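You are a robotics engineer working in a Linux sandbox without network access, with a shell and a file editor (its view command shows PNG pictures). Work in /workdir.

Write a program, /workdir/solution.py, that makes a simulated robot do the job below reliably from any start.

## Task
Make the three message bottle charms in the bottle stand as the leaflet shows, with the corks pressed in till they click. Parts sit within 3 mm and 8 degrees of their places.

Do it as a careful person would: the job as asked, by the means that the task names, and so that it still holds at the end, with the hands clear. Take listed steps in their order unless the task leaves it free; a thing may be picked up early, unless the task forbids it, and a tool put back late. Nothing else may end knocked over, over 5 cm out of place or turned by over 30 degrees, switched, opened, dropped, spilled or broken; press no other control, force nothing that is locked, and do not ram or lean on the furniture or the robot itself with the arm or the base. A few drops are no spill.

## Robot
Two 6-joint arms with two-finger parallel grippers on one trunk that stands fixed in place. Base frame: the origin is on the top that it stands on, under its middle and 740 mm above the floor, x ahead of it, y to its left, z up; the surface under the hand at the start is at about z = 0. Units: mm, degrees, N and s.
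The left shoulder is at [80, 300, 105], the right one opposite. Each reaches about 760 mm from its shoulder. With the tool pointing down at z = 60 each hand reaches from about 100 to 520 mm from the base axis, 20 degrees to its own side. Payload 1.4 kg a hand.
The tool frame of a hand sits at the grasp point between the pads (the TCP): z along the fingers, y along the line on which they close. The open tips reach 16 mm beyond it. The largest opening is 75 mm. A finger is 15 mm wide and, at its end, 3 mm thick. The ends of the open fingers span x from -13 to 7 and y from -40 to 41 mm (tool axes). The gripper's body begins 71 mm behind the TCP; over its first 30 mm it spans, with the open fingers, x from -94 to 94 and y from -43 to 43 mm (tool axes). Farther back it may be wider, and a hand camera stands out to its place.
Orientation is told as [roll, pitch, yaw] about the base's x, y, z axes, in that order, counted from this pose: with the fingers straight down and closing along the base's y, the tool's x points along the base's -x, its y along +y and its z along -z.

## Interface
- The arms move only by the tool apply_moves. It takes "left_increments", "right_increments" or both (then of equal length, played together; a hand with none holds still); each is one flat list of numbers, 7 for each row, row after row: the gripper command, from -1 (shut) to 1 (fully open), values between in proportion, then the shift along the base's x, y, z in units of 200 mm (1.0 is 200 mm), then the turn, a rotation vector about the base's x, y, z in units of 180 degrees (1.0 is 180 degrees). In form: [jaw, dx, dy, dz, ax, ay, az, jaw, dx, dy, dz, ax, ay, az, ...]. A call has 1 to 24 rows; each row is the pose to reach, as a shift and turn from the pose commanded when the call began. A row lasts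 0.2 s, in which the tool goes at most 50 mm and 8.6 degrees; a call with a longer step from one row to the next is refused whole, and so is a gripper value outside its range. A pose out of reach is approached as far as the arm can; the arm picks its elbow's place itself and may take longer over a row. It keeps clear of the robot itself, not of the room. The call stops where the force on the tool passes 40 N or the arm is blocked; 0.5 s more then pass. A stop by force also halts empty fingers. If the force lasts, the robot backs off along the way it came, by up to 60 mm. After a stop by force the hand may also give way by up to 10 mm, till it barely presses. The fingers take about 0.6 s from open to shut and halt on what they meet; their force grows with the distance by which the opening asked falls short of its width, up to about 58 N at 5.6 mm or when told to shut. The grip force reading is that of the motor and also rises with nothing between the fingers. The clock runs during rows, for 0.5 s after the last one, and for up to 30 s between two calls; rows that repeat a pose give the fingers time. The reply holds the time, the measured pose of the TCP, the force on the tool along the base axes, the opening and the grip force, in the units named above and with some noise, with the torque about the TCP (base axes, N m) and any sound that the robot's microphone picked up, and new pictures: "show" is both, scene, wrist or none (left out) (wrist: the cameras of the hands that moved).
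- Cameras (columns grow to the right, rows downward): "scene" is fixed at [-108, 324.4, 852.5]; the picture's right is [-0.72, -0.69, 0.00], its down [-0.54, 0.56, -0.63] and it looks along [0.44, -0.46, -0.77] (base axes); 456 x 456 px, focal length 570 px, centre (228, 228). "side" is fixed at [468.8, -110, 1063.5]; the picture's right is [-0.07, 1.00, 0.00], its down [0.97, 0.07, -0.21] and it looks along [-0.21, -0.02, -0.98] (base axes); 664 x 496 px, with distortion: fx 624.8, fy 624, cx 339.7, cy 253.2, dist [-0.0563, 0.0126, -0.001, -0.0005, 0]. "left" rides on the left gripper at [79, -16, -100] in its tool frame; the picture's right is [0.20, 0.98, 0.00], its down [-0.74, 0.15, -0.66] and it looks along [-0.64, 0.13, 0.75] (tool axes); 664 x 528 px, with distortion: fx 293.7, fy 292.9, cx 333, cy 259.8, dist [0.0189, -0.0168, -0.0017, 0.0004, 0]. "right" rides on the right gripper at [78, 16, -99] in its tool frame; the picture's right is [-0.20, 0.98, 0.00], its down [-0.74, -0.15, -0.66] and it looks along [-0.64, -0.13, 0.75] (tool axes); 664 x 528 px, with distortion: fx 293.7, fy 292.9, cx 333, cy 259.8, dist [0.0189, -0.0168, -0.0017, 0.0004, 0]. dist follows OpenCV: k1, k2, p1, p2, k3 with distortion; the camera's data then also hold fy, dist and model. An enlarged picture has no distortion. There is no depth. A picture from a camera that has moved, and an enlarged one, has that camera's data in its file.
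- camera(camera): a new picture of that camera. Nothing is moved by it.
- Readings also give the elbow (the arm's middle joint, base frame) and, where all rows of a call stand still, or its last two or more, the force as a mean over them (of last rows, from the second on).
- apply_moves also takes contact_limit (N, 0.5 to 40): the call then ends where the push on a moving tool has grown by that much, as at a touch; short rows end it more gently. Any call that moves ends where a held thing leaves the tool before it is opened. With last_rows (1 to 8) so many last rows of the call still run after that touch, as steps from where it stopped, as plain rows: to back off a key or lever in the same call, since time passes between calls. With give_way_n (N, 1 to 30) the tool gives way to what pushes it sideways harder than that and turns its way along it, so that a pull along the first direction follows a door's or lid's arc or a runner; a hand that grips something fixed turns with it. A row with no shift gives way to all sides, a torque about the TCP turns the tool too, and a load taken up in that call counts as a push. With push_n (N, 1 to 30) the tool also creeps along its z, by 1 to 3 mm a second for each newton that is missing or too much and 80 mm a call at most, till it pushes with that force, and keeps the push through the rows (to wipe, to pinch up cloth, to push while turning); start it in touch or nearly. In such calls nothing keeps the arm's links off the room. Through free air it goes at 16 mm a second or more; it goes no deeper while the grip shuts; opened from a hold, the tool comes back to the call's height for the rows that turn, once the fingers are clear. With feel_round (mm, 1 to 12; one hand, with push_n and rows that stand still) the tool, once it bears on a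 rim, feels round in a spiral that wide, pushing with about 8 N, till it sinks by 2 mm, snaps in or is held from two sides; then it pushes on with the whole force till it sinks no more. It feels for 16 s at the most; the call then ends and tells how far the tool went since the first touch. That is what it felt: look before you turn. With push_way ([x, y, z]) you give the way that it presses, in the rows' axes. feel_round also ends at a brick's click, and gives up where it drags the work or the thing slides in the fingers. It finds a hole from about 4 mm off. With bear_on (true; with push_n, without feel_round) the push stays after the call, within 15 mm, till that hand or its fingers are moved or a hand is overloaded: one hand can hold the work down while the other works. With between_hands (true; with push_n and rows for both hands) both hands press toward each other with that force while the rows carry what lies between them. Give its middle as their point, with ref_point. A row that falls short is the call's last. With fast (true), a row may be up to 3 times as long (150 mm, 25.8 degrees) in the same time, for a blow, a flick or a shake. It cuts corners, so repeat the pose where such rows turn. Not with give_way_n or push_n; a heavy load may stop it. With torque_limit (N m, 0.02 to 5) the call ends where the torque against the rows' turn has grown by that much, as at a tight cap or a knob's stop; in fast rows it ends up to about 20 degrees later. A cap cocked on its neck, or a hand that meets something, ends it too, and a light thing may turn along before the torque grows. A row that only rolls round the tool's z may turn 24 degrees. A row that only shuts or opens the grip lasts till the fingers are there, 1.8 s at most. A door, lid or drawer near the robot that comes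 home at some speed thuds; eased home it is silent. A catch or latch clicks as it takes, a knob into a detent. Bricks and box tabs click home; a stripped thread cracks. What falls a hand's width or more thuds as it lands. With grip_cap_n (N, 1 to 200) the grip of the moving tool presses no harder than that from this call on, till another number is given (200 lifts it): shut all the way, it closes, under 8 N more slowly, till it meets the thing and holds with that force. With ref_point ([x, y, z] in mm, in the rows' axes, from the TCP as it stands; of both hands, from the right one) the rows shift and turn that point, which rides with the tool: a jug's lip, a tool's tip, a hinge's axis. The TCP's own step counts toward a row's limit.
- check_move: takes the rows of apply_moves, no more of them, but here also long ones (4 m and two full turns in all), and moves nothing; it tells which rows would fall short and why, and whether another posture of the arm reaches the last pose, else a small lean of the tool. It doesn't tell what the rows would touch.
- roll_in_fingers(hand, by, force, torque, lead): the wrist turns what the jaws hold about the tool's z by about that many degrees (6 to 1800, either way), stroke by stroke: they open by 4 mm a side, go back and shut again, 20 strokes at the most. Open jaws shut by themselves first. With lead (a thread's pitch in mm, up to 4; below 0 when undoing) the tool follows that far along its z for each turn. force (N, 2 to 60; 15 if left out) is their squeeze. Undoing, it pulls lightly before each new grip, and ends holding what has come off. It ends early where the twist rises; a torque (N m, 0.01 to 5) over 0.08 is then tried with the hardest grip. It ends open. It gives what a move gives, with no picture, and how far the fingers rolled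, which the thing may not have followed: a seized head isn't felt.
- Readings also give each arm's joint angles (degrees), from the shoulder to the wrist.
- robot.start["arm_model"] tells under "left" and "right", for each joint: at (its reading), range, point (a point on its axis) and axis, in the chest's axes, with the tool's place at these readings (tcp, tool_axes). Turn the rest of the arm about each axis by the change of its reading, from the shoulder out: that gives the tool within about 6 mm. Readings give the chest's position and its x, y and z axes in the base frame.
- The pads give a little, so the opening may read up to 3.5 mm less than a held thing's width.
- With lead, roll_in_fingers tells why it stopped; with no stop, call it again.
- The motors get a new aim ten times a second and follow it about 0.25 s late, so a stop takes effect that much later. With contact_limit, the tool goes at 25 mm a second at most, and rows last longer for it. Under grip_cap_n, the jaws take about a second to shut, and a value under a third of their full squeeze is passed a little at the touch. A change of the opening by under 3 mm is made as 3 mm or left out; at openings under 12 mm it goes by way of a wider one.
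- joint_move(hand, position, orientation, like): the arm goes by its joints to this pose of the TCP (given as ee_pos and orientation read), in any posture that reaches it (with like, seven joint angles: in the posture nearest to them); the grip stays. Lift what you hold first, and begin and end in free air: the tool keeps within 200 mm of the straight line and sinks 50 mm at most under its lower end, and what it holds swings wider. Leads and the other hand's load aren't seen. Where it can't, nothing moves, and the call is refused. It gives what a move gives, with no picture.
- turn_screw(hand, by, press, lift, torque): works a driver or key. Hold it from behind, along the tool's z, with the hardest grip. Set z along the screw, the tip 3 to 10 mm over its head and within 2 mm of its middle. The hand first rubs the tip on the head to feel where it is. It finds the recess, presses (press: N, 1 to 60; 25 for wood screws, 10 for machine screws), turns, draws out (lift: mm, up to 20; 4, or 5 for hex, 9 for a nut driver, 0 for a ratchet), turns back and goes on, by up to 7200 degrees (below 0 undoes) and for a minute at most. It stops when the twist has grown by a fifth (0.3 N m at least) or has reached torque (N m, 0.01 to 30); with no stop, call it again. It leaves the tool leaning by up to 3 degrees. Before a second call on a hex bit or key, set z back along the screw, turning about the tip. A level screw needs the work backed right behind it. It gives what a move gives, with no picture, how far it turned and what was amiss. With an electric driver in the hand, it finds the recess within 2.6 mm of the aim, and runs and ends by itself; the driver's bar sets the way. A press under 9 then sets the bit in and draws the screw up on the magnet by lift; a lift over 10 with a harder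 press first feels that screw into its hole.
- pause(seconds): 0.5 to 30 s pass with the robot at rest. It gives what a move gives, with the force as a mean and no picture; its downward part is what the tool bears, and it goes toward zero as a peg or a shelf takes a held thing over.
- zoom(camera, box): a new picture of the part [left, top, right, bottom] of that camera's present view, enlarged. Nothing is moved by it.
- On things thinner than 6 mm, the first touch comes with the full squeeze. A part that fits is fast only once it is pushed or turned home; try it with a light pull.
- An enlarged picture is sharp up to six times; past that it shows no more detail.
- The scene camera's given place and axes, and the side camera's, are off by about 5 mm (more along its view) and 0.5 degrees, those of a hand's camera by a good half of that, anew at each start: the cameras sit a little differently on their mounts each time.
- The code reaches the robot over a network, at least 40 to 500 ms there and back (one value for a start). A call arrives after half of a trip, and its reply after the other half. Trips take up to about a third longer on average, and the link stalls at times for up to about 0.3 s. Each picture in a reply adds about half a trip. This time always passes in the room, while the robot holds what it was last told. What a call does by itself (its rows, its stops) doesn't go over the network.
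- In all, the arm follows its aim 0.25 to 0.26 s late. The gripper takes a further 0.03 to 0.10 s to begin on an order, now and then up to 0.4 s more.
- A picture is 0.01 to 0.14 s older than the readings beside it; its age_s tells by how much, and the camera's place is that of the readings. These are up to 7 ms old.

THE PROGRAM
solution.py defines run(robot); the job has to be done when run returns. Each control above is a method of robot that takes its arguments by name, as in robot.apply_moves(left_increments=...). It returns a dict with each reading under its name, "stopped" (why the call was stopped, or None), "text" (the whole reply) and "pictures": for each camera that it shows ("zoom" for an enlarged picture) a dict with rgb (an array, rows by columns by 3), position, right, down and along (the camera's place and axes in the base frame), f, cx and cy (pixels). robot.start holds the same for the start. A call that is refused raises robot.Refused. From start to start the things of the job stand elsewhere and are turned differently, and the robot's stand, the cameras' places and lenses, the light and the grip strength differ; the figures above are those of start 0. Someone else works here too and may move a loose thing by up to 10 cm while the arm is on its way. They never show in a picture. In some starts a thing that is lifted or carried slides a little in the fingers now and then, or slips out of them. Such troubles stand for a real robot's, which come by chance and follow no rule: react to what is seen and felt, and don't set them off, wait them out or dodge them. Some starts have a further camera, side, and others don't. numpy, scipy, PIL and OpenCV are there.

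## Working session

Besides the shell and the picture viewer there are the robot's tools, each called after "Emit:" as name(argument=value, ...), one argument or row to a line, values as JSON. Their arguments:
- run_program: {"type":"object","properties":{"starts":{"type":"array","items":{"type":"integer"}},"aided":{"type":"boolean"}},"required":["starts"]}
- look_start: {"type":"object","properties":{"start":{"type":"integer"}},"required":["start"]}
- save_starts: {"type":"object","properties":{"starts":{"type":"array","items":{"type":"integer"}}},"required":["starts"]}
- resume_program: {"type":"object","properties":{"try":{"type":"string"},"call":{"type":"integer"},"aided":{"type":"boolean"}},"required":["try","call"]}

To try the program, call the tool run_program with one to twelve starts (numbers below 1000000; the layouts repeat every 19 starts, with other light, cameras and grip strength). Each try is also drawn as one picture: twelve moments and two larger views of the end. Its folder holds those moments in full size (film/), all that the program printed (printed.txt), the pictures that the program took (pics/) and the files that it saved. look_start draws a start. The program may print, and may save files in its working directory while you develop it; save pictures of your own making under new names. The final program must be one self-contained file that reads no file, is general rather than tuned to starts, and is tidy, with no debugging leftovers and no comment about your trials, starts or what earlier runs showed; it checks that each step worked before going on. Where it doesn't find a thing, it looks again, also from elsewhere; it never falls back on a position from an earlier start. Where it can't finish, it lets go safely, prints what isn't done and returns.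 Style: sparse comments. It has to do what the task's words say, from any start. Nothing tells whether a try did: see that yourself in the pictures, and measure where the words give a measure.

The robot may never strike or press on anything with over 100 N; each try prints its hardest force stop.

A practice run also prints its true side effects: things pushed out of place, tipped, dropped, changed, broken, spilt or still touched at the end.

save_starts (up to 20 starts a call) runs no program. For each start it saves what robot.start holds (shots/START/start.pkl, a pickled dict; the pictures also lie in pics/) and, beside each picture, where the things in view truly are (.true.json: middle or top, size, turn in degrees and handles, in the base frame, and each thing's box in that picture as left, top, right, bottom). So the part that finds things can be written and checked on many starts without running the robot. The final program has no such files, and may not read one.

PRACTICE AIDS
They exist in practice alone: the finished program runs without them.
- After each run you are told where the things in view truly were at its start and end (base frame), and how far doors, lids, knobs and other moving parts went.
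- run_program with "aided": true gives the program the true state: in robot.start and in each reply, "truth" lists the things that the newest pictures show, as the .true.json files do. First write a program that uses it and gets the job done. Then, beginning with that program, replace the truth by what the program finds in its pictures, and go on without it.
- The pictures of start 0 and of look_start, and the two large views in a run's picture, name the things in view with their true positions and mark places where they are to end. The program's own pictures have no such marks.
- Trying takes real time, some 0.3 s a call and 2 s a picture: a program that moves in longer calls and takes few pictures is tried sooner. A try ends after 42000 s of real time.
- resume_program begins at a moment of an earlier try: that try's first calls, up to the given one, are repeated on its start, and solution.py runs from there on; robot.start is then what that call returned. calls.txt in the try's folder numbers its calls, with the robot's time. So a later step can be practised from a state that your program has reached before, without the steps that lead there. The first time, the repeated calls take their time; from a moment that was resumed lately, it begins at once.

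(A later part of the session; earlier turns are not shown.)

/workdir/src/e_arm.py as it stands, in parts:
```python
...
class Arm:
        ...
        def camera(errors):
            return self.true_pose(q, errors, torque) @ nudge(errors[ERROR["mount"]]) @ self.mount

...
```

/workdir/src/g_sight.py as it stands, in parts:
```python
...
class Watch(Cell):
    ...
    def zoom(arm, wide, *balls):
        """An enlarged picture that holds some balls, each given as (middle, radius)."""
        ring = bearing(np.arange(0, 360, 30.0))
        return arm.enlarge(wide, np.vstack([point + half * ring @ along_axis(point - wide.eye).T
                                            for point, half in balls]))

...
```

View /workdir/v/a.png

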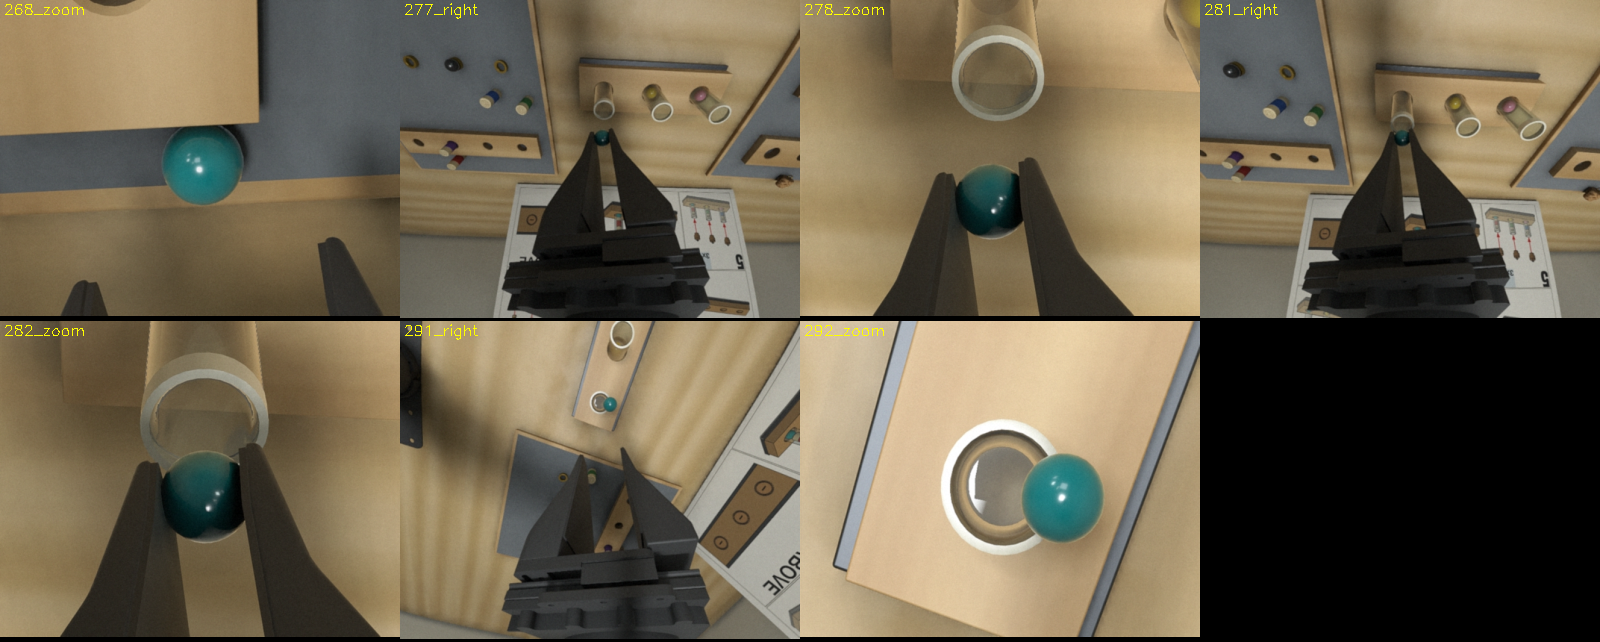

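```bash
cd /workdir && cat src/e_arm.py
```

```text
# ---------------------------------------------------------------- arms

def slab(*sections):
    """Corners of a solid given by sections (z, x from, x to, y from, y to)."""
    return np.array([(x, y, z) for z, x0, x1, y0, y1 in sections for x in (x0, x1) for y in (y0, y1)], float)


def skin(corners, step):
    """Points along the edges and across the faces of a solid of two sections."""
    a, b, c = (np.linspace(0, 1, int(norm(corners[k] - corners[0]) / step) + 2) for k in (4, 2, 1))
    t = grid(a, b, c)
    t = t[((t == 0) | (t == 1)).any(1)]
    weights = np.prod([np.where(grid([0, 1], [0, 1], [0, 1])[:, k], t[:, k:k + 1], 1 - t[:, k:k + 1])
                       for k in range(3)], axis=0)
    return weights @ corners


# A finger's sections, with y counted outward from its pad.
FINGER = [(16, -6, 6.5, 0, 3), (6, -15.5, 7, 0, 5), (-10, -30.5, 7, 0, 8.5), (-34, -54, 7.5, 0, 19),
          (-52, -95, 8, 0, 27), (-68, -96, 8, 0, 27)]
BODY = [slab((-64, -94, 8, -43, 43), (-86, -94, 8, -43, 43)), slab((-86, -90, -14, -28, 28), (-175, -72, -14, -28, 28))]
FULL_OPENING = 75.0
SOFTNESS = 1.1  # mm by which the tool gives way to a newton
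PARKED = np.array([0, -25, -28, 80, 0, 0.0])


def fingers(opening):
    solids = [slab(a, b) + (0, opening / 2, 0) for a, b in zip(FINGER, FINGER[1:])]
    return solids + [solid * (1, -1, 1) for solid in solids]


@functools.lru_cache(None)
def hand_points(opening, fine):
    if not fine:
        return np.unique(np.vstack(fingers(opening) + BODY), axis=0)
    return np.unique(np.vstack([skin(solid, 5 if solid[:, 2].min() >= -20 else 14) for solid in fingers(opening)]
                               + [skin(solid, 20) for solid in BODY]).round(1), axis=0)


# Balls on the wrist and the forearm, as (link, centre with all joints at zero, radius).
ARM_BALLS = ([(3, (339, 0, z), 42) for z in (470, 500)] + [(3, (300, 0, 440), 42), (2, (265, 0, 429), 48)]
             + [(2, (x, 0, 429), 38) for x in (80, 140, 200)] + [(2, (20, 0, 369), 60)])
UPPER_BALLS = [(1, (20, 0, z), 42) for z in (170, 235, 300)] + [(0, (10, 0, 40), 70), (0, (10, 0, 100), 52)]


class Arm:
    """One arm: its commands, its readings, and the true poses behind them."""

    def __init__(self, robot, hand, estimate):
        self.robot, self.hand, self.estimate = robot, hand, estimate
        self.side = 1 if hand == "left" else -1
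        self.base = shift((60, 300 * self.side, 0))
        self.reply, self.jaw, self.lash, self.travelled = robot.start, 1.0, 0.0, 0.0
        self.command = read_pose(robot.start, hand)
        self.q = self.aim
        self.mount = inv(self.command) @ View(robot.start["pictures"][hand]).told
        block = self.mount[:3, 3] + (4, 0, -10)
        ball = 20 * unit(grid(*[(-1, 0, 1)] * 3))
        self.camera_points = np.vstack([block + ball, np.linspace(block, (-10, block[1], -125), 6)])
        self.gains, self.tints = np.ones(3, np.float32), []
        self.held, self.taken, self.grasp, self.lead = None, np.eye(4), np.eye(4), np.zeros(3)
        self.snapped = self.crept = False

    @property
    def errors(self):
        return self.estimate[self.hand]

    @property
    def opening(self):
        return self.reply[self.hand + "_gripper_width"]

    @property
    def force(self):
        return np.array(self.reply.get(self.hand + "_mean force", self.reply[self.hand + "_ft_force"]))

    def foot(self, errors):
        return self.base @ nudge(errors[ERROR["foot"]])

    def true_pose(self, q, errors=None, torque=None):
        errors = self.errors if errors is None else errors
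        q = q + joint_error(errors, loads(q) if torque is None else torque, self.lash)
        return self.foot(errors) @ fk(q) @ nudge(errors[ERROR["drift"]])

    def joints_at(self, reading):
        return ik(inv(self.base) @ reading, reached=True)

    def joints_for(self, T):
        """The readings at which the tool truly stands at T."""
        errors = self.errors
        q = ik(inv(self.foot(errors)) @ T @ inv(nudge(errors[ERROR["drift"]])))
        return q - joint_error(errors, loads(q - errors[ERROR["offset"]]), self.lash)

    @property
    def tool(self):
        return self.true_pose(self.q)

    @property
    def lens(self):
        """The camera's pose in the tool's frame."""
        return nudge(self.errors[ERROR["mount"]]) @ self.mount

    def frames(self, q):
        return self.foot(self.errors) @ np.array(links(q + joint_error(self.errors, loads(q), 0.0)))

    def shape(self, frames, opening, fine):
        """Points and radii that cover the hand and the forearm, for many postures."""
        own = np.vstack([hand_points(round(opening), fine), self.camera_points])
        pts = [move(frames[5] @ TOOL, own)] + [move(frames[k], [centre]) for k, centre, _ in ARM_BALLS]
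        spare = np.clip((10 - own[:, 2]) * 0.035, 0, 3)
        return np.concatenate(pts, axis=1), np.r_[spare, [ball[2] for ball in ARM_BALLS]]

    def parked(self, which):
        frames = links(PARKED)
        return [(move(self.base @ frames[k], centre), radius) for k, centre, radius in which]

    def note(self, reply):
        self.reply = reply
        for sound in re.findall("snap|click|pop", str(reply.get("heard"))):
            self.snapped = sound != "pop"
        self.arrive(self.joints_at(read_pose(reply, self.hand)))

    def arrive(self, q):
        self.lash = float(np.clip(self.lash + (q[0] - self.q[0]) / 0.08, -1, 1))
        self.travelled += np.abs(q - self.q).max()
        self.q = q

    def follow(self, path, jaws=None, **options):
        """Plays rows of joint angles; gives the reason if the robot stopped them."""
        poses = self.base @ fk(np.array(path))
        jaws = [self.jaw] * len(poses) if jaws is None else jaws
        for k in range(0, len(poses), 24):
            rows = [[jaw, *(T[:3, 3] - self.command[:3, 3]) / 200, *rotvec(T[:3, :3] @ self.command[:3, :3].T) / 180]
                    for jaw, T in zip(jaws[k:k + 24], poses[k:k + 24])]
            try:
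                reply = self.robot.apply_moves(**{self.hand + "_increments": np.ravel(rows).tolist()}, **options)
            except self.robot.Refused as refusal:
                raise Trouble(f"a move was refused: {refusal}")
            self.command, self.jaw = poses[k + len(rows) - 1], jaws[k + len(rows) - 1]
            if not reply["stopped"]:
                for q in path[k:k + len(rows)]:
                    if abs(q[0] - self.q[0]) > 0.5:
                        self.arrive(q)
            self.note(reply)
            short = re.findall(r"short by ([\d.]+) mm", reply["text"])
            if reply["stopped"] or max(map(float, short), default=0) > 2.5:
                self.command = read_pose(reply, self.hand)
                return reply["stopped"] or "the pose is out of reach"
        return None

    def check_command(self):
        """In free air: brings the pose that is thought to be commanded in line with the readings."""
        reading = read_pose(self.reply, self.hand)
        far, turned = gap(self.command, reading)
        self.command = blend(self.command, reading, 1.0 if self.crept or far > 7 or turned > 2.5 else 0.15)
        self.crept = False

    @property
    def aim(self):
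        """The joint angles that are commanded."""
        return self.joints_at(self.command)

    def straight(self, T, step):
        """Joint angles along a straight line to a true pose."""
        A = self.true_pose(self.aim)
        far, turned = gap(A, T)
        n = int(max(far / step, turned / min(7.0, step / 2))) + 1
        return self.joints_for(np.array([blend(A, T, (k + 1) / n) for k in range(n)]))

    def line(self, T, step=15.0, **options):
        """A straight move to a true pose; gives the reason if it was stopped."""
        path = self.straight(shift(self.lead) @ T, step)
        if slack(path).min() < -1:
            raise Trouble("a straight move is out of reach")
        return self.follow([*path, path[-1]], **options)

    def approach(self, *poses, step=10.0):
        """Goes through poses in free air, and learns on the way how far the tool trails its command."""
        for T in poses:
            stopped = self.line(T, step)
            if stopped:
                raise Trouble(f"the {self.hand} arm was stopped: {stopped}")
            self.lead = np.clip(self.lead + 0.65 * self.short_of(T), -4, 4)

    def wiggle(self, T):
        """Circles round a pose that the tool presses toward, so that a part that has caught on a rim slips in."""
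        circles = np.repeat([1.5, 2.5, 0], [8, 8, 2])[:, None] * bearing(np.arange(18) * 45.0)
        return self.follow(self.joints_for(shift(self.lead + self.short_of(T) * (1, 1, 0) + circles) @ T))

    def short_of(self, T):
        """The way that the fingertips or the held part still have to go to a pose."""
        point = EZ * 12 if self.held is None else self.grasp[:3, 3]
        return move(T, point) - move(self.tool, point)

    def rise(self, T):
        """Goes up toward a pose as far as the joints allow."""
        path, self.lead = np.clip(self.straight(T, 10.0), LOW, HIGH), np.zeros(3)
        path = [self.aim, *path[np.isfinite(path).all(1)]]
        self.go_freely(path[1:] + path[-1:])

    def go_freely(self, path):
        stopped = self.follow(path)
        if stopped:
            raise Trouble(f"the {self.hand} arm was stopped: {stopped}")
        self.check_command()

    def swing(self, stops):
        """Goes through sets of joint angles, in rows as long as are allowed."""
        path, q, self.lead = [], self.aim, np.zeros(3)
        for goal in stops:
            n = 1
            while True:
                steps = np.linspace(q, goal, n + 1)
                poses = fk(steps)
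                if all(far < 38 and turned < 7.8 for far, turned in map(gap, poses, poses[1:])):
                    break
                n += 1
            path += list(steps[1:])
            q = goal
        self.go_freely(path + [q])

    def set_opening(self, mm, rows=2, **options):
        jaw = float(np.clip(2 * mm / FULL_OPENING - 1, -1, 1))
        self.follow([self.aim] * rows, [jaw] * rows, **options)

    def holds(self):
        least = 2 * self.held.radius - 6
        if self.opening > least and self.reply["stopped"]:
            self.set_opening(0)
        return self.opening > least

    def push(self, newtons):
        self.crept = True
        self.follow([self.aim] * 8, push_n=newtons)

    def ease_off(self):
        """Takes back most of the way by which a push has crept past what it pressed on."""
        self.command = read_pose(self.reply, self.hand) @ shift(EZ * np.clip(SOFTNESS * self.force[2], 0, 32))
        self.lead = np.zeros(3)
        self.line(self.tool @ shift(EZ * 4), 6.0)

    def balance(self, view):
        """Sets the camera's colours so that the boards' felt is neutral."""
        for name in set(view.matched) - {"stand"}:
            own = grid(np.arange(-100, 101, 10), [-110, -90, 0, 10, 110], [FELT_Z])
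            uv = view.pixels(move(self.estimate.place(name), own))
            felt = sample(view.rgb, uv)[view.sees(uv)] + 1
            self.tints += list(felt[:, 1:2] / felt)
        if self.tints:
            view.gains = self.gains = np.median(self.tints, axis=0).astype(np.float32)

    def mask(self, view):
        T = view.T @ inv(self.lens)
        for solid in fingers(self.opening) + BODY:
            view.hide(move(T, solid), 1.0)

    def picture(self):
        """A wide picture, and the camera's pose as a function of this arm's errors."""
        view = View(self.robot.camera(camera=self.hand)["pictures"][self.hand])
        q = self.joints_at(view.told @ inv(self.mount))
        torque = loads(q)
        self.estimate.age(self.hand, self.travelled)
        self.travelled = 0.0

        def camera(errors):
            return self.true_pose(q, errors, torque) @ nudge(errors[ERROR["mount"]]) @ self.mount

        view.T = camera(self.errors)
        self.mask(view)
        return view, camera

    def enlarge(self, wide, pts, most=6.0):
        """An enlarged picture round some points of a wide one."""
        uv = wide.pixels(pts)
        half = np.clip(((uv.max(0) - uv.min(0)) / wide.size).max(), 1 / most, 1) * (wide.size - 1) / 2
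        middle = np.clip((uv.max(0) + uv.min(0)) / 2, half, wide.size - 1 - half)
        box = np.round(np.r_[middle - half, middle + half]).astype(int).tolist()
        view = View(self.robot.zoom(camera=self.hand, box=box)["pictures"]["zoom"])
        view.T, view.gains = wide.T @ inv(wide.told) @ view.told, self.gains
        self.mask(view)
        return view
```

```bash
cd /workdir && cat src/h_plan.py
```

```text
# ---------------------------------------------------------------- choosing grasps

# With their costs: where along its axis a part is held, and where on the pads.
ALONG = {"bottle": {19: 0, 8: 5, -3: 9, -12: 14, -20: 22}, "cork": {0: 0}, "scroll": {10: 0, 0: 14}, "pearl": {0: 0}}
PADS = {(0, 8): 0, (0, 10): 1, (0, 12): 3, (2, 12): 5, (-2, 12): 5, (0, 13.5): 8, (3, 13): 10, (-3, 13): 10}
LEANS = (0, 10, 20, 30, 36, 40, 44, 48, 52, 56, 64, 76, 90, 104, 118, 132)
SPINS = turn(EZ, np.arange(0, 360, 7.5))
HOVER = 42.0
FABRIC_GAP = 22.0  # fingers that shut nearer to the fabric may catch it
# How high a part's middle ends above the mouth that it goes into.
SEATED = {"bottle": 29.0 + STAND_FLOOR - STAND_TOP, "pearl": -48.0, "scroll": -27.0, "cork": 6.0}

Hold = collections.namedtuple("Hold", "cost tool opening fabric")
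Target = collections.namedtuple("Target", "poses costs touched final")
Plan = collections.namedtuple("Plan", "cost arm pick target")


def above(tool, by):
    """Tool poses moved as nearly upward as the gap between the fingers allows."""
    across = tool[..., :3, 1]
    return shift(by * unit(EZ - across * across[..., 2:])) @ tool


def ease(q):
    """Degrees left to a joint limit or to the stretched arm."""
    return np.minimum(slack(q), np.nan_to_num(0.6 * (q[..., 2] + 70), nan=-99.0))


@functools.lru_cache(None)
def grasps(kind):
    """Ways to hold a part: (cost, angle between its axis and the fingers, its pose in the tool's frame)."""
    return [(dear + shallow, abs(lean), inv(pose(tool_frame(0, lean), EZ * along - tool_frame(0, lean) @ (x, 0, z))))
            for lean in sorted({*LEANS, *np.negative(LEANS)}, key=abs) for along, dear in ALONG[kind].items()
            for (x, z), shallow in PADS.items() if x == 0 or lean != 0]


def end_grasps():
    """Ways to pinch a lying part by its ends."""
    return [(20 + shallow, 90, pose(turn(EX, way), (x, 0, z - 2))) for way in (-90, 90)
            for (x, z), shallow in PADS.items()]


def as_held(part, grasp):
    """A grasp as the pads square it up; a pearl has no axis of its own, so the tool's is taken."""
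    axis = unit(grasp[:3, 2] * ((0, 1, 0) if abs(grasp[1, 2]) > 0.7 else (1, 0, 1)))
    return pose(DOWN if part.kind == "pearl" else along_axis(axis, grasp[:3, :3]), grasp[:3, 3] * (1, 0, 1))


class Planner(Watch):
    """Chooses how a part is taken and where it is put next."""

    def __init__(self, robot):
        super().__init__(robot)
        self.tried = []

    def holds(self, arm, tools, costs, openings, skip, below=np.inf):
        """Those of some tool poses that the arm reaches with room to spare, as (index, hold), cheapest first."""
        costs = costs + 0.4 * np.degrees(np.abs(np.arcsin(tools[:, 2, 1].clip(-1, 1))))
        index = np.flatnonzero((tools[:, 2, 2] < -0.3) & (np.abs(tools[:, 2, 1]) < 0.52) & (costs < below))
        tools = tools[index]
        q, hover = arm.joints_for(tools), arm.joints_for(above(tools, HOVER + 8))
        spare = np.minimum(ease(q), ease(hover) + 2)
        costs = costs[index] + 0.5 * np.maximum(15 - spare, 0) + 0.02 * np.abs(q[:, 3:] - (60, 0, 0)).sum(1)
        for tool in self.tried:
            costs = costs + 20 * ((norm(tools[:, :3, 3] - tool[:3, 3]) < 20)
                                  & ((tools[:, :3, :3] * tool[:3, :3]).sum((1, 2)) > 2.85))
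        if arm.held is not None:
            costs = costs + np.fmin(1.5 * np.abs(q - arm.joints_for(above(arm.tool, -HOVER))).max(1), 12)
        waiting = np.flatnonzero((spare > 3) & (costs < below))
        waiting, ready, size = waiting[np.argsort(costs[waiting])], [], 16
        while len(waiting) or ready:
            if ready and (not len(waiting) or ready[0][0] <= costs[waiting[0]]):
                total, k, *rest = heapq.heappop(ready)
                yield index[k], Hold(total, tools[k], *rest)
                continue
            chunk, waiting, size = waiting[:size], waiting[size:], min(2 * size, 256)
            chunk = chunk[self.room_for(arm, hover[chunk], openings[0], skip, fine=False) > 9]
            for extra, opening in enumerate(openings):
                rough = chunk[self.room_for(arm, q[chunk], opening, skip, fine=False) > 0.8]
                if len(rough):
                    room = self.room_for(arm, q[rough], opening, skip)
                    between = grid([-18, 7], np.array([-0.5, 0, 0.5]) * opening, [16])
                    swept = move(tools[rough], np.vstack([hand_points(round(opening), False), between]))
                    fabric = self.cloth.distance(swept.reshape(-1, 3)).reshape(len(rough), -1).min(1)
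                    totals = (costs[rough] + 4 * extra ** 2 + 2 * np.clip(5 - room, 0, 5) ** 1.7
                              + 4 * np.maximum(FABRIC_GAP - fabric, 0))
                    for n in np.flatnonzero((room > 0.8) & (totals < below)):
                        heapq.heappush(ready, (totals[n], rough[n], opening, fabric[n]))
                    chunk = np.setdiff1d(chunk, rough[room > 3.5])

    def putting(self, arm, part, grasp, target, below=np.inf):
        """The best hold in which a part reaches a target, or None."""
        openings, skip = np.minimum(part.width(grasp) + np.array([16, 8]), FULL_OPENING), [part, *target.touched]
        holds = self.holds(arm, target.poses @ inv(grasp), target.costs, openings, skip, below)
        return next((hold for _, hold in holds), None)

    def mouth(self, kind, slot):
        """The middle of the opening that a kind of part goes into."""
        if kind == "bottle":
            return move(self.estimate.place("stand"), (HOLES[slot], 0, STAND_TOP))
        return move(self.installed["bottle", slot].T, EZ * 29)

    def in_stand(self, part, grasp, slot, measured=False):
        """The target at which a held part is let go in the stand, if this grasp allows one."""
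        tips = move(inv(grasp), hand_points(round(2 * part.radius), False)[:, :3])
        tips = tips[norm(tips[:, :2]) < 26, 2].min()
        z = {"bottle": SEATED["bottle"], "pearl": 1.2 - tips, "scroll": max(2.0 - tips, -1.0),
             "cork": SEATED["cork"]}[part.kind]
        fits = {"bottle": tips > -13, "pearl": True, "scroll": z < 8,
                "cork": tips > (-5.6 if measured else -3.1) and angle(grasp[:3, 2], -EZ) < 9}[part.kind]
        askew = np.abs(wrap(heading(SPINS[:, :, 0]), 180)) * (measured and part.kind == "cork")
        poses = pose(self.estimate.place("stand")[:3, :3] @ SPINS, self.mouth(part.kind, slot) + EZ * z)
        touched = [other for other in self.parts if other.home == slot]
        return Target(poses, 40 * (askew > 1) + 0.3 * askew, touched, True) if fits else None

    def free_spots(self, part, size):
        """Level places in the right arm's easy reach with so much free room, and their costs."""
        right = self.arms["right"].base[:3, 3]
        pts = [grid(np.arange(160, 480, 24), np.arange(-640, 120, 24), [0])]
        if size < 15:
            pts += [move(self.estimate.place("bottle board"), grid([-28, 28], [-50, 60], [0]))]
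        pts = np.vstack(pts)
        pts = pts[np.abs(norm(pts - right) - 305) < 125]
        pts[:, 2] = self.ground(pts)
        ring = bearing(np.arange(0, 360, 30.0))
        level = np.all([self.ground(pts + r * d) == pts[:, 2] for d in ring for r in (size / 2, size)], axis=0)
        around = np.array([pts + (size + 8) * d + EZ * 8 for d in ring] + [pts + EZ * 8])
        pts = pts[level & (self.distance(around, [part], cloth=-10.0).min(0) > 7.5)]
        crowd = np.min([norm((pts - other.place)[:, :2]) - other.reach for other in self.parts if other is not part]
                       + [np.full(len(pts), 99)], axis=0)
        stand = box_distance(move(inv(self.estimate.place("stand")), pts), 0, 84, 30, 99)
        pits = np.min([norm((pts - mouth)[:, :2]) - radius for mouth, radius, _ in self.holes()], axis=0)
        keep = (crowd > 24) & (stand > 35) & (pits > size + 2)
        costs = (0.2 * np.maximum(50 - crowd, 0) + 0.01 * norm(pts - part.place)
                 + 0.01 * norm(pts - self.mouth("bottle", 1)) + 0.08 * np.maximum(norm(pts - right) - 380, 0))
        return pts[keep], costs[keep]

    def put_aside(self, part, axis=EZ, drops=(0,)):
        """The target of all free spots for a part with its axis so, from which it may have to drop by some mm."""
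        pts, costs = self.free_spots(part, 11 if axis is EZ else part.reach + 8)
        spins = SPINS[::2] @ along_axis(axis, np.eye(3) if axis is EZ else part.T[:3, :3])
        poses = [pose(spins, (pts + EZ * (part.depth(axis) + drop))[:, None]).reshape(-1, 4, 4) for drop in drops]
        costs = [np.repeat(costs + 3 * drop, len(spins)) for drop in drops]
        return Target(np.vstack(poses), np.concatenate(costs), [], False)

    def picks(self, arm, part, choice, costs, below=np.inf):
        """The number and the best hold of each grasp that has a cost and can be taken, cheapest first."""
        numbers, known = np.flatnonzero(np.isfinite(costs)), set()
        if len(numbers) and norm(part.place - arm.base[:3, 3]) < 720:
            tools = part.T @ pose(SPINS) @ inv(np.array([choice[k][2] for k in numbers]))[:, None]
            openings = part.width(choice[0][2]) + np.array([14, 8, 5])
            costs = np.repeat(costs[numbers], len(SPINS))
            for k, hold in self.holds(arm, tools.reshape(-1, 4, 4), costs, openings, [part], below):
                if k // len(SPINS) not in known:
                    known.add(k // len(SPINS))
                    yield numbers[k // len(SPINS)], hold

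    def direct(self, part, slot, stage, staged, below=np.inf):
        """The cheapest plan that ends in the stand, or upright at the stage, whose holds are kept in staged."""
        standing, best, ends = part.kind == "pearl" or part.axis[2] > 0.98, None, []
        for cost, lean, grasp in grasps(part.kind):
            end_on = part.kind == "bottle" and angle(grasp[:3, 2], self.arms["right"].mount[:3, 3] - grasp[:3, 3]) < 15
            cost, ways = cost + 0.15 * lean * standing + 8 * end_on, []
            if lean <= (40 if standing and part.kind != "pearl" else 56):
                home = self.in_stand(part, as_held(part, grasp), slot)
                ways = [(cost + 0.5 * max(lean - 15, 0), home)] * (home is not None) + [(cost + 30, stage)]
            ends.append(ways)
        for arm in self.arms.values():
            left = arm.hand == "left"
            prices = [[(cost + (43 if target.final else 3) * left, target) for cost, target in ways] for ways in ends]
            least = np.array([min([cost for cost, _ in ways], default=np.inf) for ways in prices])
            for k, pick in self.picks(arm, part, grasps(part.kind), least, below):
                if pick.cost >= below:
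                    break
                grasp = as_held(part, grasps(part.kind)[k][2])
                for cost, target in prices[k]:
                    cost += pick.cost - least[k]
                    if cost >= below:
                        continue
                    if target.final:
                        put = self.putting(arm, part, grasp, target, below - cost)
                    elif (arm.hand, k) in staged:
                        put = staged[arm.hand, k]
                    else:
                        put = staged[arm.hand, k] = self.putting(arm, part, grasp, target, 45)
                    if put is not None and cost + put.cost < below:
                        below = cost + put.cost
                        best = Plan(below, arm, pick, None if target.final else target)
        return best

    def plan(self, part, slot):
        """The next move for a part: on its way to the stand, unless it first has to be cleared of the fabric."""
        best = self.route(part, slot)
        if abs(part.axis[2]) < 0.5 and (best is None or best.pick.fabric < FABRIC_GAP - 4):
            return self.clearing(part, -np.inf if best is None else best.pick.fabric + 4) or best
        return best

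    def route(self, part, slot):
        """Straight into the stand if that is easy, else upright to a free spot, else laid down to point better."""
        stage, staged = self.put_aside(part), {}
        best = self.direct(part, slot, stage, staged)
        if part.kind == "pearl" or part.axis[2] > 0.98 or (best is not None and best.cost < 75):
            return best
        spare = None
        for choice in (grasps(part.kind), end_grasps()):
            below = np.inf if best is None else best.cost - 15
            for there, relay in self.relays(part, choice, below):
                here, part.T = part.T, there
                after = self.direct(part, slot, stage, staged, min(below - relay.cost, 75))
                part.T, spare = here, spare or relay
                if after is not None:
                    return relay._replace(cost=relay.cost + after.cost)
        return best or spare

    def easy_picks(self, part, choice, below):
        """The cheapest ways to take a lying part with either arm, as (hold, arm, grasp)."""
        costs = np.array([cost + 0.1 * abs(90 - lean) for cost, lean, _ in choice])
        picks = [(pick, arm, choice[k][2]) for arm in self.arms.values()
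                 for k, pick in itertools.islice(self.picks(arm, part, choice, costs, below), 12)]
        return sorted(picks, key=lambda row: row[0].cost)

    def relays(self, part, choice, below):
        """Poses in which a lying part can be laid down again, each with the plan for that."""
        picks = self.easy_picks(part, choice, min(below, 130))
        for there in self.lying_places(part) if picks else ():
            target = Target(there @ pose(SPINS), np.zeros(len(SPINS)), [], False)
            for pick, arm, grasp in picks:
                put = self.putting(arm, part, grasp, target, min(below - pick.cost, 30))
                if put is not None:
                    yield there, Plan(pick.cost + put.cost, arm, pick, target)
                    break

    def clearing(self, part, fabric):
        """A plan that only moves a part to a better place close by, with the fingers this far from the fabric."""
        for pick, arm, _ in self.easy_picks(part, grasps(part.kind), np.inf):
            if pick.fabric > fabric:
                grasp = inv(pick.tool) @ part.T
                target = self.close_by(part, grasp, 120)
                if self.putting(arm, part, grasp, target) is not None:
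                    return Plan(pick.cost, arm, pick, target)
        return None

    def close_by(self, part, grasp, most, turned=180):
        """The target of free places within some distance and turn, best off the fabric and toward the right arm."""
        along, right = move(inv(grasp), EZ * 12)[2], self.arms["right"].base[:3, 3]
        pivot, steps = move(part.T, EZ * along), grid(*[np.arange(-most, most + 1, 12.0)] * 2, [0])
        pts = pivot + steps[norm(steps) <= most]
        pts[:, 2] = self.ground(pts) + part.radius
        poses = pose(SPINS[::2] @ along_axis(EX, part.T[:3, :3]), pts[:, None]).reshape(-1, 4, 4) @ shift(-along * EZ)
        spine = move(poses, np.outer(np.linspace(-1, 1, 5), EZ * (part.reach - part.radius)))
        room = self.distance(spine + 12 * EZ, [part], cloth=99.0).min(1) - part.radius
        level = np.all([np.isclose(self.ground(spine + (part.radius + 4) * d), spine[..., 2] - part.radius)
                        for d in bearing(np.arange(0, 360, 45.0))], axis=(0, 2))
        fabric = np.maximum(50 - self.cloth.distance(spine.reshape(-1, 3)), 0).reshape(-1, 5)
        away = poses[:, :3, 3] - right
        costs = (fabric.mean(1) + fabric[:, 0 if along > 0 else -1] + 2 * np.maximum(11 - room, 0)
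                 + 0.1 * np.maximum(norm(away) - 380, 0)
                 + 0.15 * np.abs(wrap(heading(poses[:, :3, 2]) - heading(away), 180)))
        keep = level & (room > 5) & (angle(poses[:, :3, 2], part.axis) <= turned)
        return Target(poses[keep], costs[keep], [], False)

    def lying_places(self, part):
        """Poses in which a part may be laid down to be stood up from there."""
        pts, costs = self.free_spots(part, part.reach + 8)
        chosen = []
        for point in pts[np.argsort(costs + 0.05 * np.abs(pts[:, 1] + 60) - 0.5 * pts[:, 2])]:
            if len(chosen) < 5 and all(norm(point - other) > 45 for other in chosen):
                chosen.append(point)
        for yaw in (0, 45, -45, 90, -90, 135, -135, 180):
            for point in chosen:
                axis = bearing(heading(self.arms["right"].base[:3, 3] - point) + yaw)
                yield pose(along_axis(axis), point + EZ * part.depth(axis))
```

```bash
cd /workdir && python3 - <<'F'
import glob
z=sorted(int(f.split('/')[-1][:3]) for f in glob.glob('runs/061_start715/pics/*zoom.png'))
c=[l.split() for l in open('runs/061_start715/calls.txt')]
zc=[l for l in c if l[-1]=='zoom']
for p,l in zip(z,zc):
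    if 255<p<295: print(p,l)
print([' '.join(l) for l in c[228:256]])
F
cat src/x_dev.py; cat build.sh; cat src/x_exp.py src/x_inj.py
```

```text
261 ['225', '349.2', 's', 'zoom']
264 ['228', '353.1', 's', 'zoom']
268 ['232', '357.5', 's', 'zoom']
278 ['241', '371.2', 's', 'zoom']
282 ['245', '374.5', 's', 'zoom']
292 ['254', '386.8', 's', 'zoom']
['229 354.9 s apply_moves', '230 357.0 s apply_moves', '231 357.2 s camera', '232 357.5 s zoom', '233 359.1 s apply_moves', '234 360.4 s apply_moves', '235 361.4 s apply_moves', '236 362.5 s apply_moves', '237 364.8 s apply_moves', '238 366.7 s apply_moves', '239 370.6 s apply_moves', '240 370.8 s camera', '241 371.2 s zoom', '242 372.9 s apply_moves', '243 374.0 s apply_moves', '244 374.2 s camera', '245 374.5 s zoom', '246 375.9 s apply_moves', '247 377.0 s apply_moves', '248 378.6 s apply_moves', '249 379.8 s apply_moves', '250 381.4 s apply_moves', '251 383.3 s apply_moves', '252 386.3 s apply_moves', '253 386.5 s camera', '254 386.8 s zoom', '255 389.3 s apply_moves', '256 389.5 s camera']


import pickle, time, traceback
np.set_printoptions(precision=2, suppress=True, linewidth=200)
DEV = dict(views=[], robot=None, n=0, k=-1, things=[], fits=[], t0=time.time())
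LOGF = open('log.txt', 'w')
def say(*a):
    print('[%d %ds]' % (DEV['n'], time.time() - DEV['t0']), *a, file=LOGF, flush=True)
def note_truth(truth):
    if isinstance(truth, dict): truth = truth.get('things') or sum([v.get('things', v) if isinstance(v, dict) else v for v in truth.values()], [])
    DEV['truth'] = truth
    for t in truth:
        many = t['name'] in ('charm bottle', 'cork stopper')
        DEV['things'] = [o for o in DEV['things'] if o['name'] != t['name'] or (many and norm(np.subtract(o['centre'], t['centre'])) > 15)] + [t]
class Spy:
    def __init__(s, robot):
        s._r = robot; s.start = robot.start; s.Refused = robot.Refused
        if robot.start.get('truth'): note_truth(robot.start['truth'])
    def __getattr__(s, name):
        f = getattr(s._r, name)
        def call(**kw):
            r = f(**kw); DEV['n'] += 1
            if r.get('pictures'): DEV['pic'] = list(r['pictures'].values())[0]; DEV['k'] += len(r['pictures'])
            if r.get('truth'): note_truth(r['truth'])
            if r.get('stopped'): say('STOP', r['stopped'])
            for l in r['text'].split('\n'):
                if l.split(':')[0].split('_')[0] not in ('clock', 'left', 'right', 'chest position', 'chest axes') and name not in ('camera', 'zoom') and l.strip() and 'joints allow' not in l: say('TEXT', l[:300])
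            return r
        return call
def keep(view, arm, tag):
    view.k = len(DEV['views'])
    DEV['views'].append(dict(n=DEV['n'], k=DEV['k'], things=list(DEV['things']), leaflet=DEV.get('leaflet'), tag=tag, hand=arm.hand, pic={k: v for k, v in DEV['pic'].items() if k != 'rgb'}, T=view.T.copy(), lens=arm.lens,
        opening=arm.opening, places=arm.estimate.places(), truth=DEV.get('truth'), q=arm.q.copy(), tool=arm.tool, gains=view.gains, grasp=arm.grasp.copy() if arm.held else None))
def after(cls, name):
    def wrap_(g):
        f = getattr(cls, name)
        def h(*a, **k):
            t = time.time(); r = f(*a, **k); DEV['dt'] = time.time() - t; g(r, *a, **k); return r
        setattr(cls, name, h)
    return wrap_
_look = Cell.look
def look(self, arm):
    before = arm.tool @ arm.lens; DEV['leaflet'] = self.leaflet; DEV['cell'] = self
    v = _look(self, arm); keep(v, arm, 'wide')
    say('look', 'v%d' % v.k, arm.hand, arm.q.round(), [m[:2] for m in v.matched], *(['ASTRAY', self.astray] if self.astray else []), 'inno', np.array(gap(before, v.T)))
    return v
Cell.look = look
@after(Arm, 'enlarge')
def _(v, self, *a, **k): keep(v, self, 'zoom')
def true_of(part, T):
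    cell = DEV['cell']; word = {'cork': 'stopper'}.get(part.kind, part.kind)
    ts = [t for t in DEV.get('truth') or [] if t['name'].endswith(word) and t['name'].startswith(part.colour or '')]
    if not ts: return ''
    G = gauge(cell); t = min(ts, key=lambda t: norm(move(G, t['centre']) - T[:3, 3]))
    return 'err %s tilt %.0f/%s' % ((T[:3, 3] - move(G, t['centre'])).round(1), angle(T[:3, 2], EZ), t['tilt'])
def gauge(cell):
    A = []; B = []
    for t in DEV['things']:
        for n in RACKS:
            if n.split()[0] in t['name'] and n.split()[-1] in t['name'] and (n == 'stand') == ('stand' in t['name']):
                A.append(t['centre'][:2]); B.append(cell.estimate[n][:2])
    if not A: return np.eye(4)
    A, B = np.array(A), np.array(B); a, b = A - A.mean(0), B - B.mean(0)
    th = np.degrees(np.arctan2((a[:, 0] * b[:, 1] - a[:, 1] * b[:, 0]).sum(), (a * b).sum()))
    return flat(*B.mean(0), th) @ flat(*-A.mean(0), 0)
def fitted(tag, part, view, T, text):
    DEV['fits'].append(dict(tag=tag, kind=part.kind, colour=part.colour, view=view.k, T=T.copy(), text=text, n=DEV['n']))
    say(tag, 'f%d' % (len(DEV['fits']) - 1), part, T[:3, 3].round(1), T[:3, 2].round(2), text, true_of(part, T))
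@after(Part, 'plausible')
def _(r, part, view, T, quality): fitted('seen' if r else 'NOT', part, view, T, 'q%.2f c%.2f m%.3f k%.1f' % (quality, *part.colouring(view, T), part.marks(view, T)))
@after(Watch, 'follow_up')
def _(r, self, part, view, *a, **k): fitted('follow' if r else 'NOFOLLOW', part, view, part.T, '')
@after(Watch, 'gauge')
def _(r, self, arm, view): fitted('gauge', arm.held, view, arm.held.T, 'q%.2f at %s ax %s' % (r, arm.grasp[:3, 3].round(1), arm.grasp[:3, 2].round(2)))
@after(Watch, 'seat')
def _(r, self, part): say('   seated', part.place.round(1), true_of(part, part.T))
@after(Arm, 'line')
def _(r, arm, T, step=15.0, **k): say('  line', arm.hand, 'left', (arm.tool[:3, 3] - T[:3, 3]).round(2), '%.2f' % gap(arm.tool, T)[1], 'F', arm.force.round(1), 'w', arm.opening)
@after(Arm, 'wiggle')
def _(r, arm, T): say('  WIGGLE', arm.hand, 'left', (arm.tool[:3, 3] - T[:3, 3]).round(2), 'F', arm.force.round(1))
@after(Arm, 'set_opening')
def _(r, arm, mm, *a, **k): say('  jaw', mm, k, arm.opening, arm.reply[arm.hand + '_grasp_force'])
@after(Part, 'eyelet')
def _(r, part, view): say('  eyelet', heading(r[0][:3, 0]).round(1), '%.2f' % r[1])
@after(Arm, 'push')
def _(r, arm, n): say('  push', n, 'F', arm.force.round(1), 'z %.1f' % arm.tool[2, 3], 'snapped' if arm.snapped else '')
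@after(Arm, 'ease_off')
def _(r, arm): say('  eased', 'F', arm.force.round(1), 'z %.1f' % arm.tool[2, 3])
_check = Arm.check_command
def check_command(arm):
    d = arm.command[:3, 3] - read_pose(arm.reply, arm.hand)[:3, 3]
    if norm(d) > 4 or arm.crept: say('  command off', d.round(1))
    _check(arm)
Arm.check_command = check_command
@after(Job, 'peer')
def _(v, self, slot): say('PEER', slot, 'v%d' % v.k, 'slant %.0f' % angle(v.eye - self.mouth('bottle', slot), EZ), sorted(k for k, s in self.installed if s == slot))
def attempt(self, step, *a):
    name = step.__name__ + ' ' + ' '.join(str(getattr(x, 'hand', x)) for x in a)
    try:
        self.free_hands()
        if step.__name__ in ('install', 'align'): snapshot(self, 's%d' % DEV['n']); say('BEGIN', name, 'clock', max(arm.reply['clock'] for arm in self.arms.values()))
        step(*a)
    except Trouble as e:
        say('TROUBLE', name, e); snapshot(self, 't%d' % DEV['n']); DEV['troubles'] = DEV.get('troubles', 0) + 1
        if DEV['troubles'] < 7: print('T%d' % DEV['n'], name, e)
        if DEV['troubles'] > 12: finish(); raise SystemExit
    except Exception:
        say('CRASH', traceback.format_exc()); print('CRASH', name)
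        DEV['crashes'] = DEV.get('crashes', 0) + 1
        if DEV['crashes'] > 2: finish(); raise SystemExit
    if step.__name__ == 'install': finish()
Job.attempt = attempt
_plan = Planner.plan
def plan(self, part, slot):
    t = time.time(); p = _plan(self, part, slot)
    if True:
        if p is None: say('PLAN', part, 'NONE'); snapshot(self, 'noplan%d' % DEV['n'])
        else:
            g = inv(p.pick.tool) @ part.T
            say('PLAN', part, part.place.round(), part.axis.round(2), p.arm.hand, 'home' if p.target is None else 'up' if p.target.poses[0][2, 2] > .9 else 'relay', 'cost %.0f' % p.cost, 'at', g[:3, 3].round(1), 'lean %.0f' % np.degrees(np.arctan2(-g[0, 2], -g[2, 2])), 'open', p.pick.opening, 'fab %.0f' % p.pick.fabric, '%.0fs' % (time.time() - t))
    return p
Planner.plan = plan
@after(Hands, 'lift')
def _(r, self, arm, part, hold):
    if DEV.pop('cm', None): say('LIFT', 'alone' if r else 'CAUGHT', 'fab', round(hold.fabric)); r or print('fabric', round(hold.fabric), r)
_cm = cloth_moved
def cloth_moved(a, b, p):
    DEV['cm'] = 1; say('  same place?', np.array(gap(a.T, b.T))); return _cm(a, b, p)
def snapshot(cell, name):
    parts = [dict(p.__dict__, view=p.view.k if p.view is not None else None) for p in cell.parts]
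    pickle.dump(dict(parts=parts, x=cell.estimate.x, P=cell.estimate.P, leaflet=cell.leaflet, pro=cell.cloth.pro.astype(np.int16), con=cell.cloth.con.astype(np.int16), n=DEV['n'], aligned=cell.aligned, tried=cell.tried, last_seen=cell.last_seen, held={h: cell.parts.index(a.held) if a.held in cell.parts else None for h, a in cell.arms.items()},
        arms={h: {k: v for k, v in a.__dict__.items() if k not in ('robot', 'estimate', 'held', 'reply')} for h, a in cell.arms.items()}), open(name + '.pkl', 'wb'))
def finish():
    pickle.dump(DEV['views'], open('views.pkl', 'wb')); pickle.dump(DEV['fits'], open('fits.pkl', 'wb'))
#!/bin/bash
# usage: build.sh [extra src names]
cd /workdir; cat src/[a-w]_*.py $(for n in "$@"; do echo src/$n.py; done) > solution.py; python3 -m py_compile solution.py

_run = run
def run(robot):
    try: _run(Spy(robot))
    finally: say('END'); finish()

_run = run
def run(robot):
    rng = np.random.default_rng(int(abs(robot.start['right_ee_pos'][1]) * 10))
    todo = {('bottle', int(rng.integers(3))), (('pearl', 'scroll')[rng.integers(2)], int(rng.integers(3))), ('cork', int(rng.integers(3)))}
    def bump(cell):
        before = cell.estimate.place('stand'); d = np.r_[bearing(rng.uniform(-50, 50) + 180 * rng.integers(2))[:2] * rng.uniform(30, 70), rng.uniform(-8, 8)]
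        cell.estimate.x[cell.estimate.index['stand']] += d; say('BUMP', d.round())
        for p in cell.parts:
            if p.home is not None: p.T = cell.estimate.place('stand') @ inv(before) @ p.T
    _insert = Hands.insert
    def insert(self, arm, slot):
        if (arm.held.kind, slot) in todo: todo.remove((arm.held.kind, slot)); bump(self)
        _insert(self, arm, slot)
    Hands.insert = insert
    _align = Job.align
    def align(self, slot):
        if slot == 1 and not DEV.get('bumped'): DEV['bumped'] = 1; bump(self)
        _align(self, slot)
    Job.align = align
    try: _run(Spy(robot))
    finally: say('END'); finish()
```

```bash
cd /workdir && cat > solution.py <<'F'
def show(tag, r):
    t = r.get('truth')
    if isinstance(t, dict): t = t.get('things') or sum([v.get('things', v) if isinstance(v, dict) else v for v in t.values()], [])
    print(tag, r.get('right_ee_pos'), r.get('right_orientation'), r.get('right_gripper_width'), r.get('right_ft_force'))
    for o in t or []:
        if 'teal' in o['name'] or 'charm bottle' in o['name']: print('   ', o['name'], o['centre'], o.get('tilt'))
def run(robot):
    print(robot.start['text'][:900])
    r = robot.camera(camera='right'); show('cam', r)
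    robot.zoom(camera='right', box=[280, 170, 400, 266])
    r = robot.camera(camera='scene'); show('scene', r)
F
```

```text
(no output)
```

Emit:
resume_program(
  try="061_start715",
  call=249,
  aided=true,
)

```text
start 715: the program ran to its end; ended at 381 s after 3 calls; force stops 0; side effects: vial pearl teal is still touched; picture: runs/062_start715/film.png
truly, at the start (base frame, mm): charm bottle middle [522.0, 102.0, 10.0], turned 86.0 degrees; pink glass pearl middle [352.0, -471.0, 15.0], turned -132.0 degrees; blue paper scroll middle [331.0, -385.0, 23.0], turned 23.0 degrees; charm bottle middle [433.0, -44.0, 37.0], turned -27.0 degrees; yellow glass pearl middle [493.0, -501.0, 7.0], turned -91.0 degrees; green paper scroll middle [337.0, -347.0, 23.0], turned -164.0 degrees; charm bottle middle [325.0, -50.0, 37.0], turned -59.0 degrees; teal glass pearl middle [418.0, -553.0, 15.0], turned 109.0 degrees; red paper scroll middle [435.0, -473.0, 23.0], turned -140.0 degrees; cork stopper middle [418.0, 179.0, 18.0], turned -114.0 degrees; cork stopper middle [355.0, 144.0, 18.0], turned -53.0 degrees; cork stopper middle [462.0, 77.0, 18.0], turned -99.0 degrees; floral fabric middle [387.0, 330.0, 24.0], its own corners [[320.0, 420.0, 5.0], [261.0, 324.0, 0.0], [400.0, 241.0, 26.0], [510.0, 243.0, 1.0]], 23% lying open; black glass pearl middle [299.0, -419.0, 18.0], turned -91.0 degrees; scroll board middle [348.0, -444.0, 9.0], turned -91.0 degrees; purple paper scroll middle [408.0, -470.0, 23.0], turned -91.0 degrees
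truly, at the end (base frame, mm): charm bottle middle [317.0, -253.0, 41.0], turned 21.0 degrees; pink glass pearl middle [317.0, -140.0, 22.0], turned 149.0 degrees; blue paper scroll middle [331.0, -385.0, 23.0], turned 23.0 degrees; charm bottle middle [317.0, -197.0, 41.0], turned -44.0 degrees; yellow glass pearl middle [316.0, -198.0, 22.0], turned -54.0 degrees; green paper scroll middle [337.0, -347.0, 23.0], turned -164.0 degrees; charm bottle middle [317.0, -141.0, 41.0], turned -75.0 degrees; teal glass pearl middle [326.0, -251.0, 76.0], turned -154.0 degrees; red paper scroll middle [435.0, -473.0, 23.0], turned -140.0 degrees; cork stopper middle [418.0, 179.0, 18.0], turned -114.0 degrees; cork stopper middle [355.0, 144.0, 18.0], turned -53.0 degrees; cork stopper middle [462.0, 77.0, 18.0], turned -99.0 degrees; bottle stand middle [317.0, -197.0, 11.0], turned -90.0 degrees; black glass pearl middle [299.0, -419.0, 18.0], turned -91.0 degrees; scroll board middle [348.0, -444.0, 9.0], turned -91.0 degrees; purple paper scroll middle [408.0, -470.0, 23.0], turned -91.0 degrees
clock: 379.8
left_ee_pos: [262.9, 301.2, 428.8]
left_orientation: [0.3, -63.3, -0.2]
left_ft_force: [0.7, -1.7, -0.2]
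left_wrist_torque: [-0.01, -0.02, 0.02]
left_gripper_width: 35.0
left_grasp_force: 0.1
left_joint angles: [-0.6, -25.0, 0.0, 62.0, 79.7, 89.6, -0.4]
left_elbow: [-30.9, 298.9, 344.0]
right_ee_pos: [327.3, -248.7, 88.5]
right_orientation: [0.4, -2.5, 13.7]
right_ft_force: [0.3, -0.2, 1.4]
right_wrist_torque: [0.01, 0.01, 0.01]
right_gripper_width: 11.6
right_grasp_force: 20.7
right_joint angles: [11.0, 7.9, 0.0, 104.1, 65.5, 89.5, -2.7]
right_elbow: [114.8, -289.0, 367.2]
right joints allow a turn about the tool's z of: [130.0, -120.0]
chest position: [0.1, 0.1, 105.1]
chest axes: [[1.0, 0.0, 0.0], [0.0, 1.0, 0.0], [0.0, 0.0, 1.0]]
cam None None None None
    charm bottle [317.0, -253.0, 41.0] 0
    charm bottle [317.0, -197.0, 41.0] 0
    charm bottle [317.0, -141.0, 41.0] 0
    teal glass pearl [326.0, -251.0, 76.0] 1
scene None None None None
    charm bottle [317.0, -253.0, 41.0] 0
    charm bottle [317.0, -197.0, 41.0] 0
    charm bottle [317.0, -141.0, 41.0] 0
    teal glass pearl [326.0, -251.0, 76.0] 1
```

Emit:
resume_program(
  try="061_start715",
  call=243,
  aided=true,
)

```text
start 715: the program ran to its end; ended at 375 s after 3 calls; force stops 0; side effects: vial pearl teal is still touched; picture: runs/063_start715/film.png
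truly, at the start (base frame, mm): charm bottle middle [522.0, 102.0, 10.0], turned 86.0 degrees; pink glass pearl middle [352.0, -471.0, 15.0], turned -132.0 degrees; blue paper scroll middle [331.0, -385.0, 23.0], turned 23.0 degrees; charm bottle middle [433.0, -44.0, 37.0], turned -27.0 degrees; yellow glass pearl middle [493.0, -501.0, 7.0], turned -91.0 degrees; green paper scroll middle [337.0, -347.0, 23.0], turned -164.0 degrees; charm bottle middle [325.0, -50.0, 37.0], turned -59.0 degrees; teal glass pearl middle [418.0, -553.0, 15.0], turned 109.0 degrees; red paper scroll middle [435.0, -473.0, 23.0], turned -140.0 degrees; cork stopper middle [418.0, 179.0, 18.0], turned -114.0 degrees; cork stopper middle [355.0, 144.0, 18.0], turned -53.0 degrees; cork stopper middle [462.0, 77.0, 18.0], turned -99.0 degrees; floral fabric middle [387.0, 330.0, 24.0], its own corners [[320.0, 420.0, 5.0], [261.0, 324.0, 0.0], [400.0, 241.0, 26.0], [510.0, 243.0, 1.0]], 23% lying open; black glass pearl middle [299.0, -419.0, 18.0], turned -91.0 degrees; scroll board middle [348.0, -444.0, 9.0], turned -91.0 degrees; purple paper scroll middle [408.0, -470.0, 23.0], turned -91.0 degrees
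truly, at the end (base frame, mm): charm bottle middle [317.0, -253.0, 41.0], turned 21.0 degrees; pink glass pearl middle [317.0, -140.0, 22.0], turned 149.0 degrees; blue paper scroll middle [331.0, -385.0, 23.0], turned 23.0 degrees; charm bottle middle [317.0, -197.0, 41.0], turned -44.0 degrees; yellow glass pearl middle [316.0, -198.0, 22.0], turned -54.0 degrees; green paper scroll middle [337.0, -347.0, 23.0], turned -164.0 degrees; charm bottle middle [317.0, -141.0, 41.0], turned -75.0 degrees; teal glass pearl middle [317.0, -253.0, 89.0], turned -154.0 degrees; red paper scroll middle [435.0, -473.0, 23.0], turned -140.0 degrees; cork stopper middle [418.0, 179.0, 18.0], turned -114.0 degrees; cork stopper middle [355.0, 144.0, 18.0], turned -53.0 degrees; cork stopper middle [462.0, 77.0, 18.0], turned -99.0 degrees; bottle stand middle [317.0, -197.0, 11.0], turned -90.0 degrees; black glass pearl middle [299.0, -419.0, 18.0], turned -91.0 degrees; scroll board middle [348.0, -444.0, 9.0], turned -91.0 degrees; purple paper scroll middle [408.0, -470.0, 23.0], turned -91.0 degrees
clock: 374.0
left_ee_pos: [263.0, 301.2, 428.8]
left_orientation: [0.3, -63.3, -0.2]
left_ft_force: [0.7, -1.7, -0.2]
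left_wrist_torque: [-0.01, -0.03, 0.03]
left_gripper_width: 35.0
left_grasp_force: 0.1
left_joint angles: [-0.6, -25.0, 0.0, 62.0, 79.7, 89.6, -0.4]
left_elbow: [-30.9, 298.9, 344.0]
right_ee_pos: [318.2, -249.6, 100.6]
right_orientation: [0.4, -2.2, 13.7]
right_ft_force: [0.5, -0.6, 1.0]
right_wrist_torque: [0.01, 0.02, 0.01]
right_gripper_width: 11.6
right_grasp_force: 20.7
right_joint angles: [11.1, 5.8, 0.0, 103.7, 68.3, 89.5, -2.6]
right_elbow: [105.8, -291.0, 368.2]
right joints allow a turn about the tool's z of: [130.0, -120.0]
chest position: [0.1, 0.1, 105.1]
chest axes: [[1.0, 0.0, 0.0], [0.0, 1.0, 0.0], [0.0, 0.0, 1.0]]
cam None None None None
    charm bottle [317.0, -253.0, 41.0] 0
    charm bottle [317.0, -197.0, 41.0] 0
    charm bottle [317.0, -141.0, 41.0] 0
    teal glass pearl [317.0, -253.0, 89.0] 1
scene None None None None
    charm bottle [317.0, -253.0, 41.0] 0
    charm bottle [317.0, -197.0, 41.0] 0
    charm bottle [317.0, -141.0, 41.0] 0
    teal glass pearl [317.0, -253.0, 89.0] 1
```

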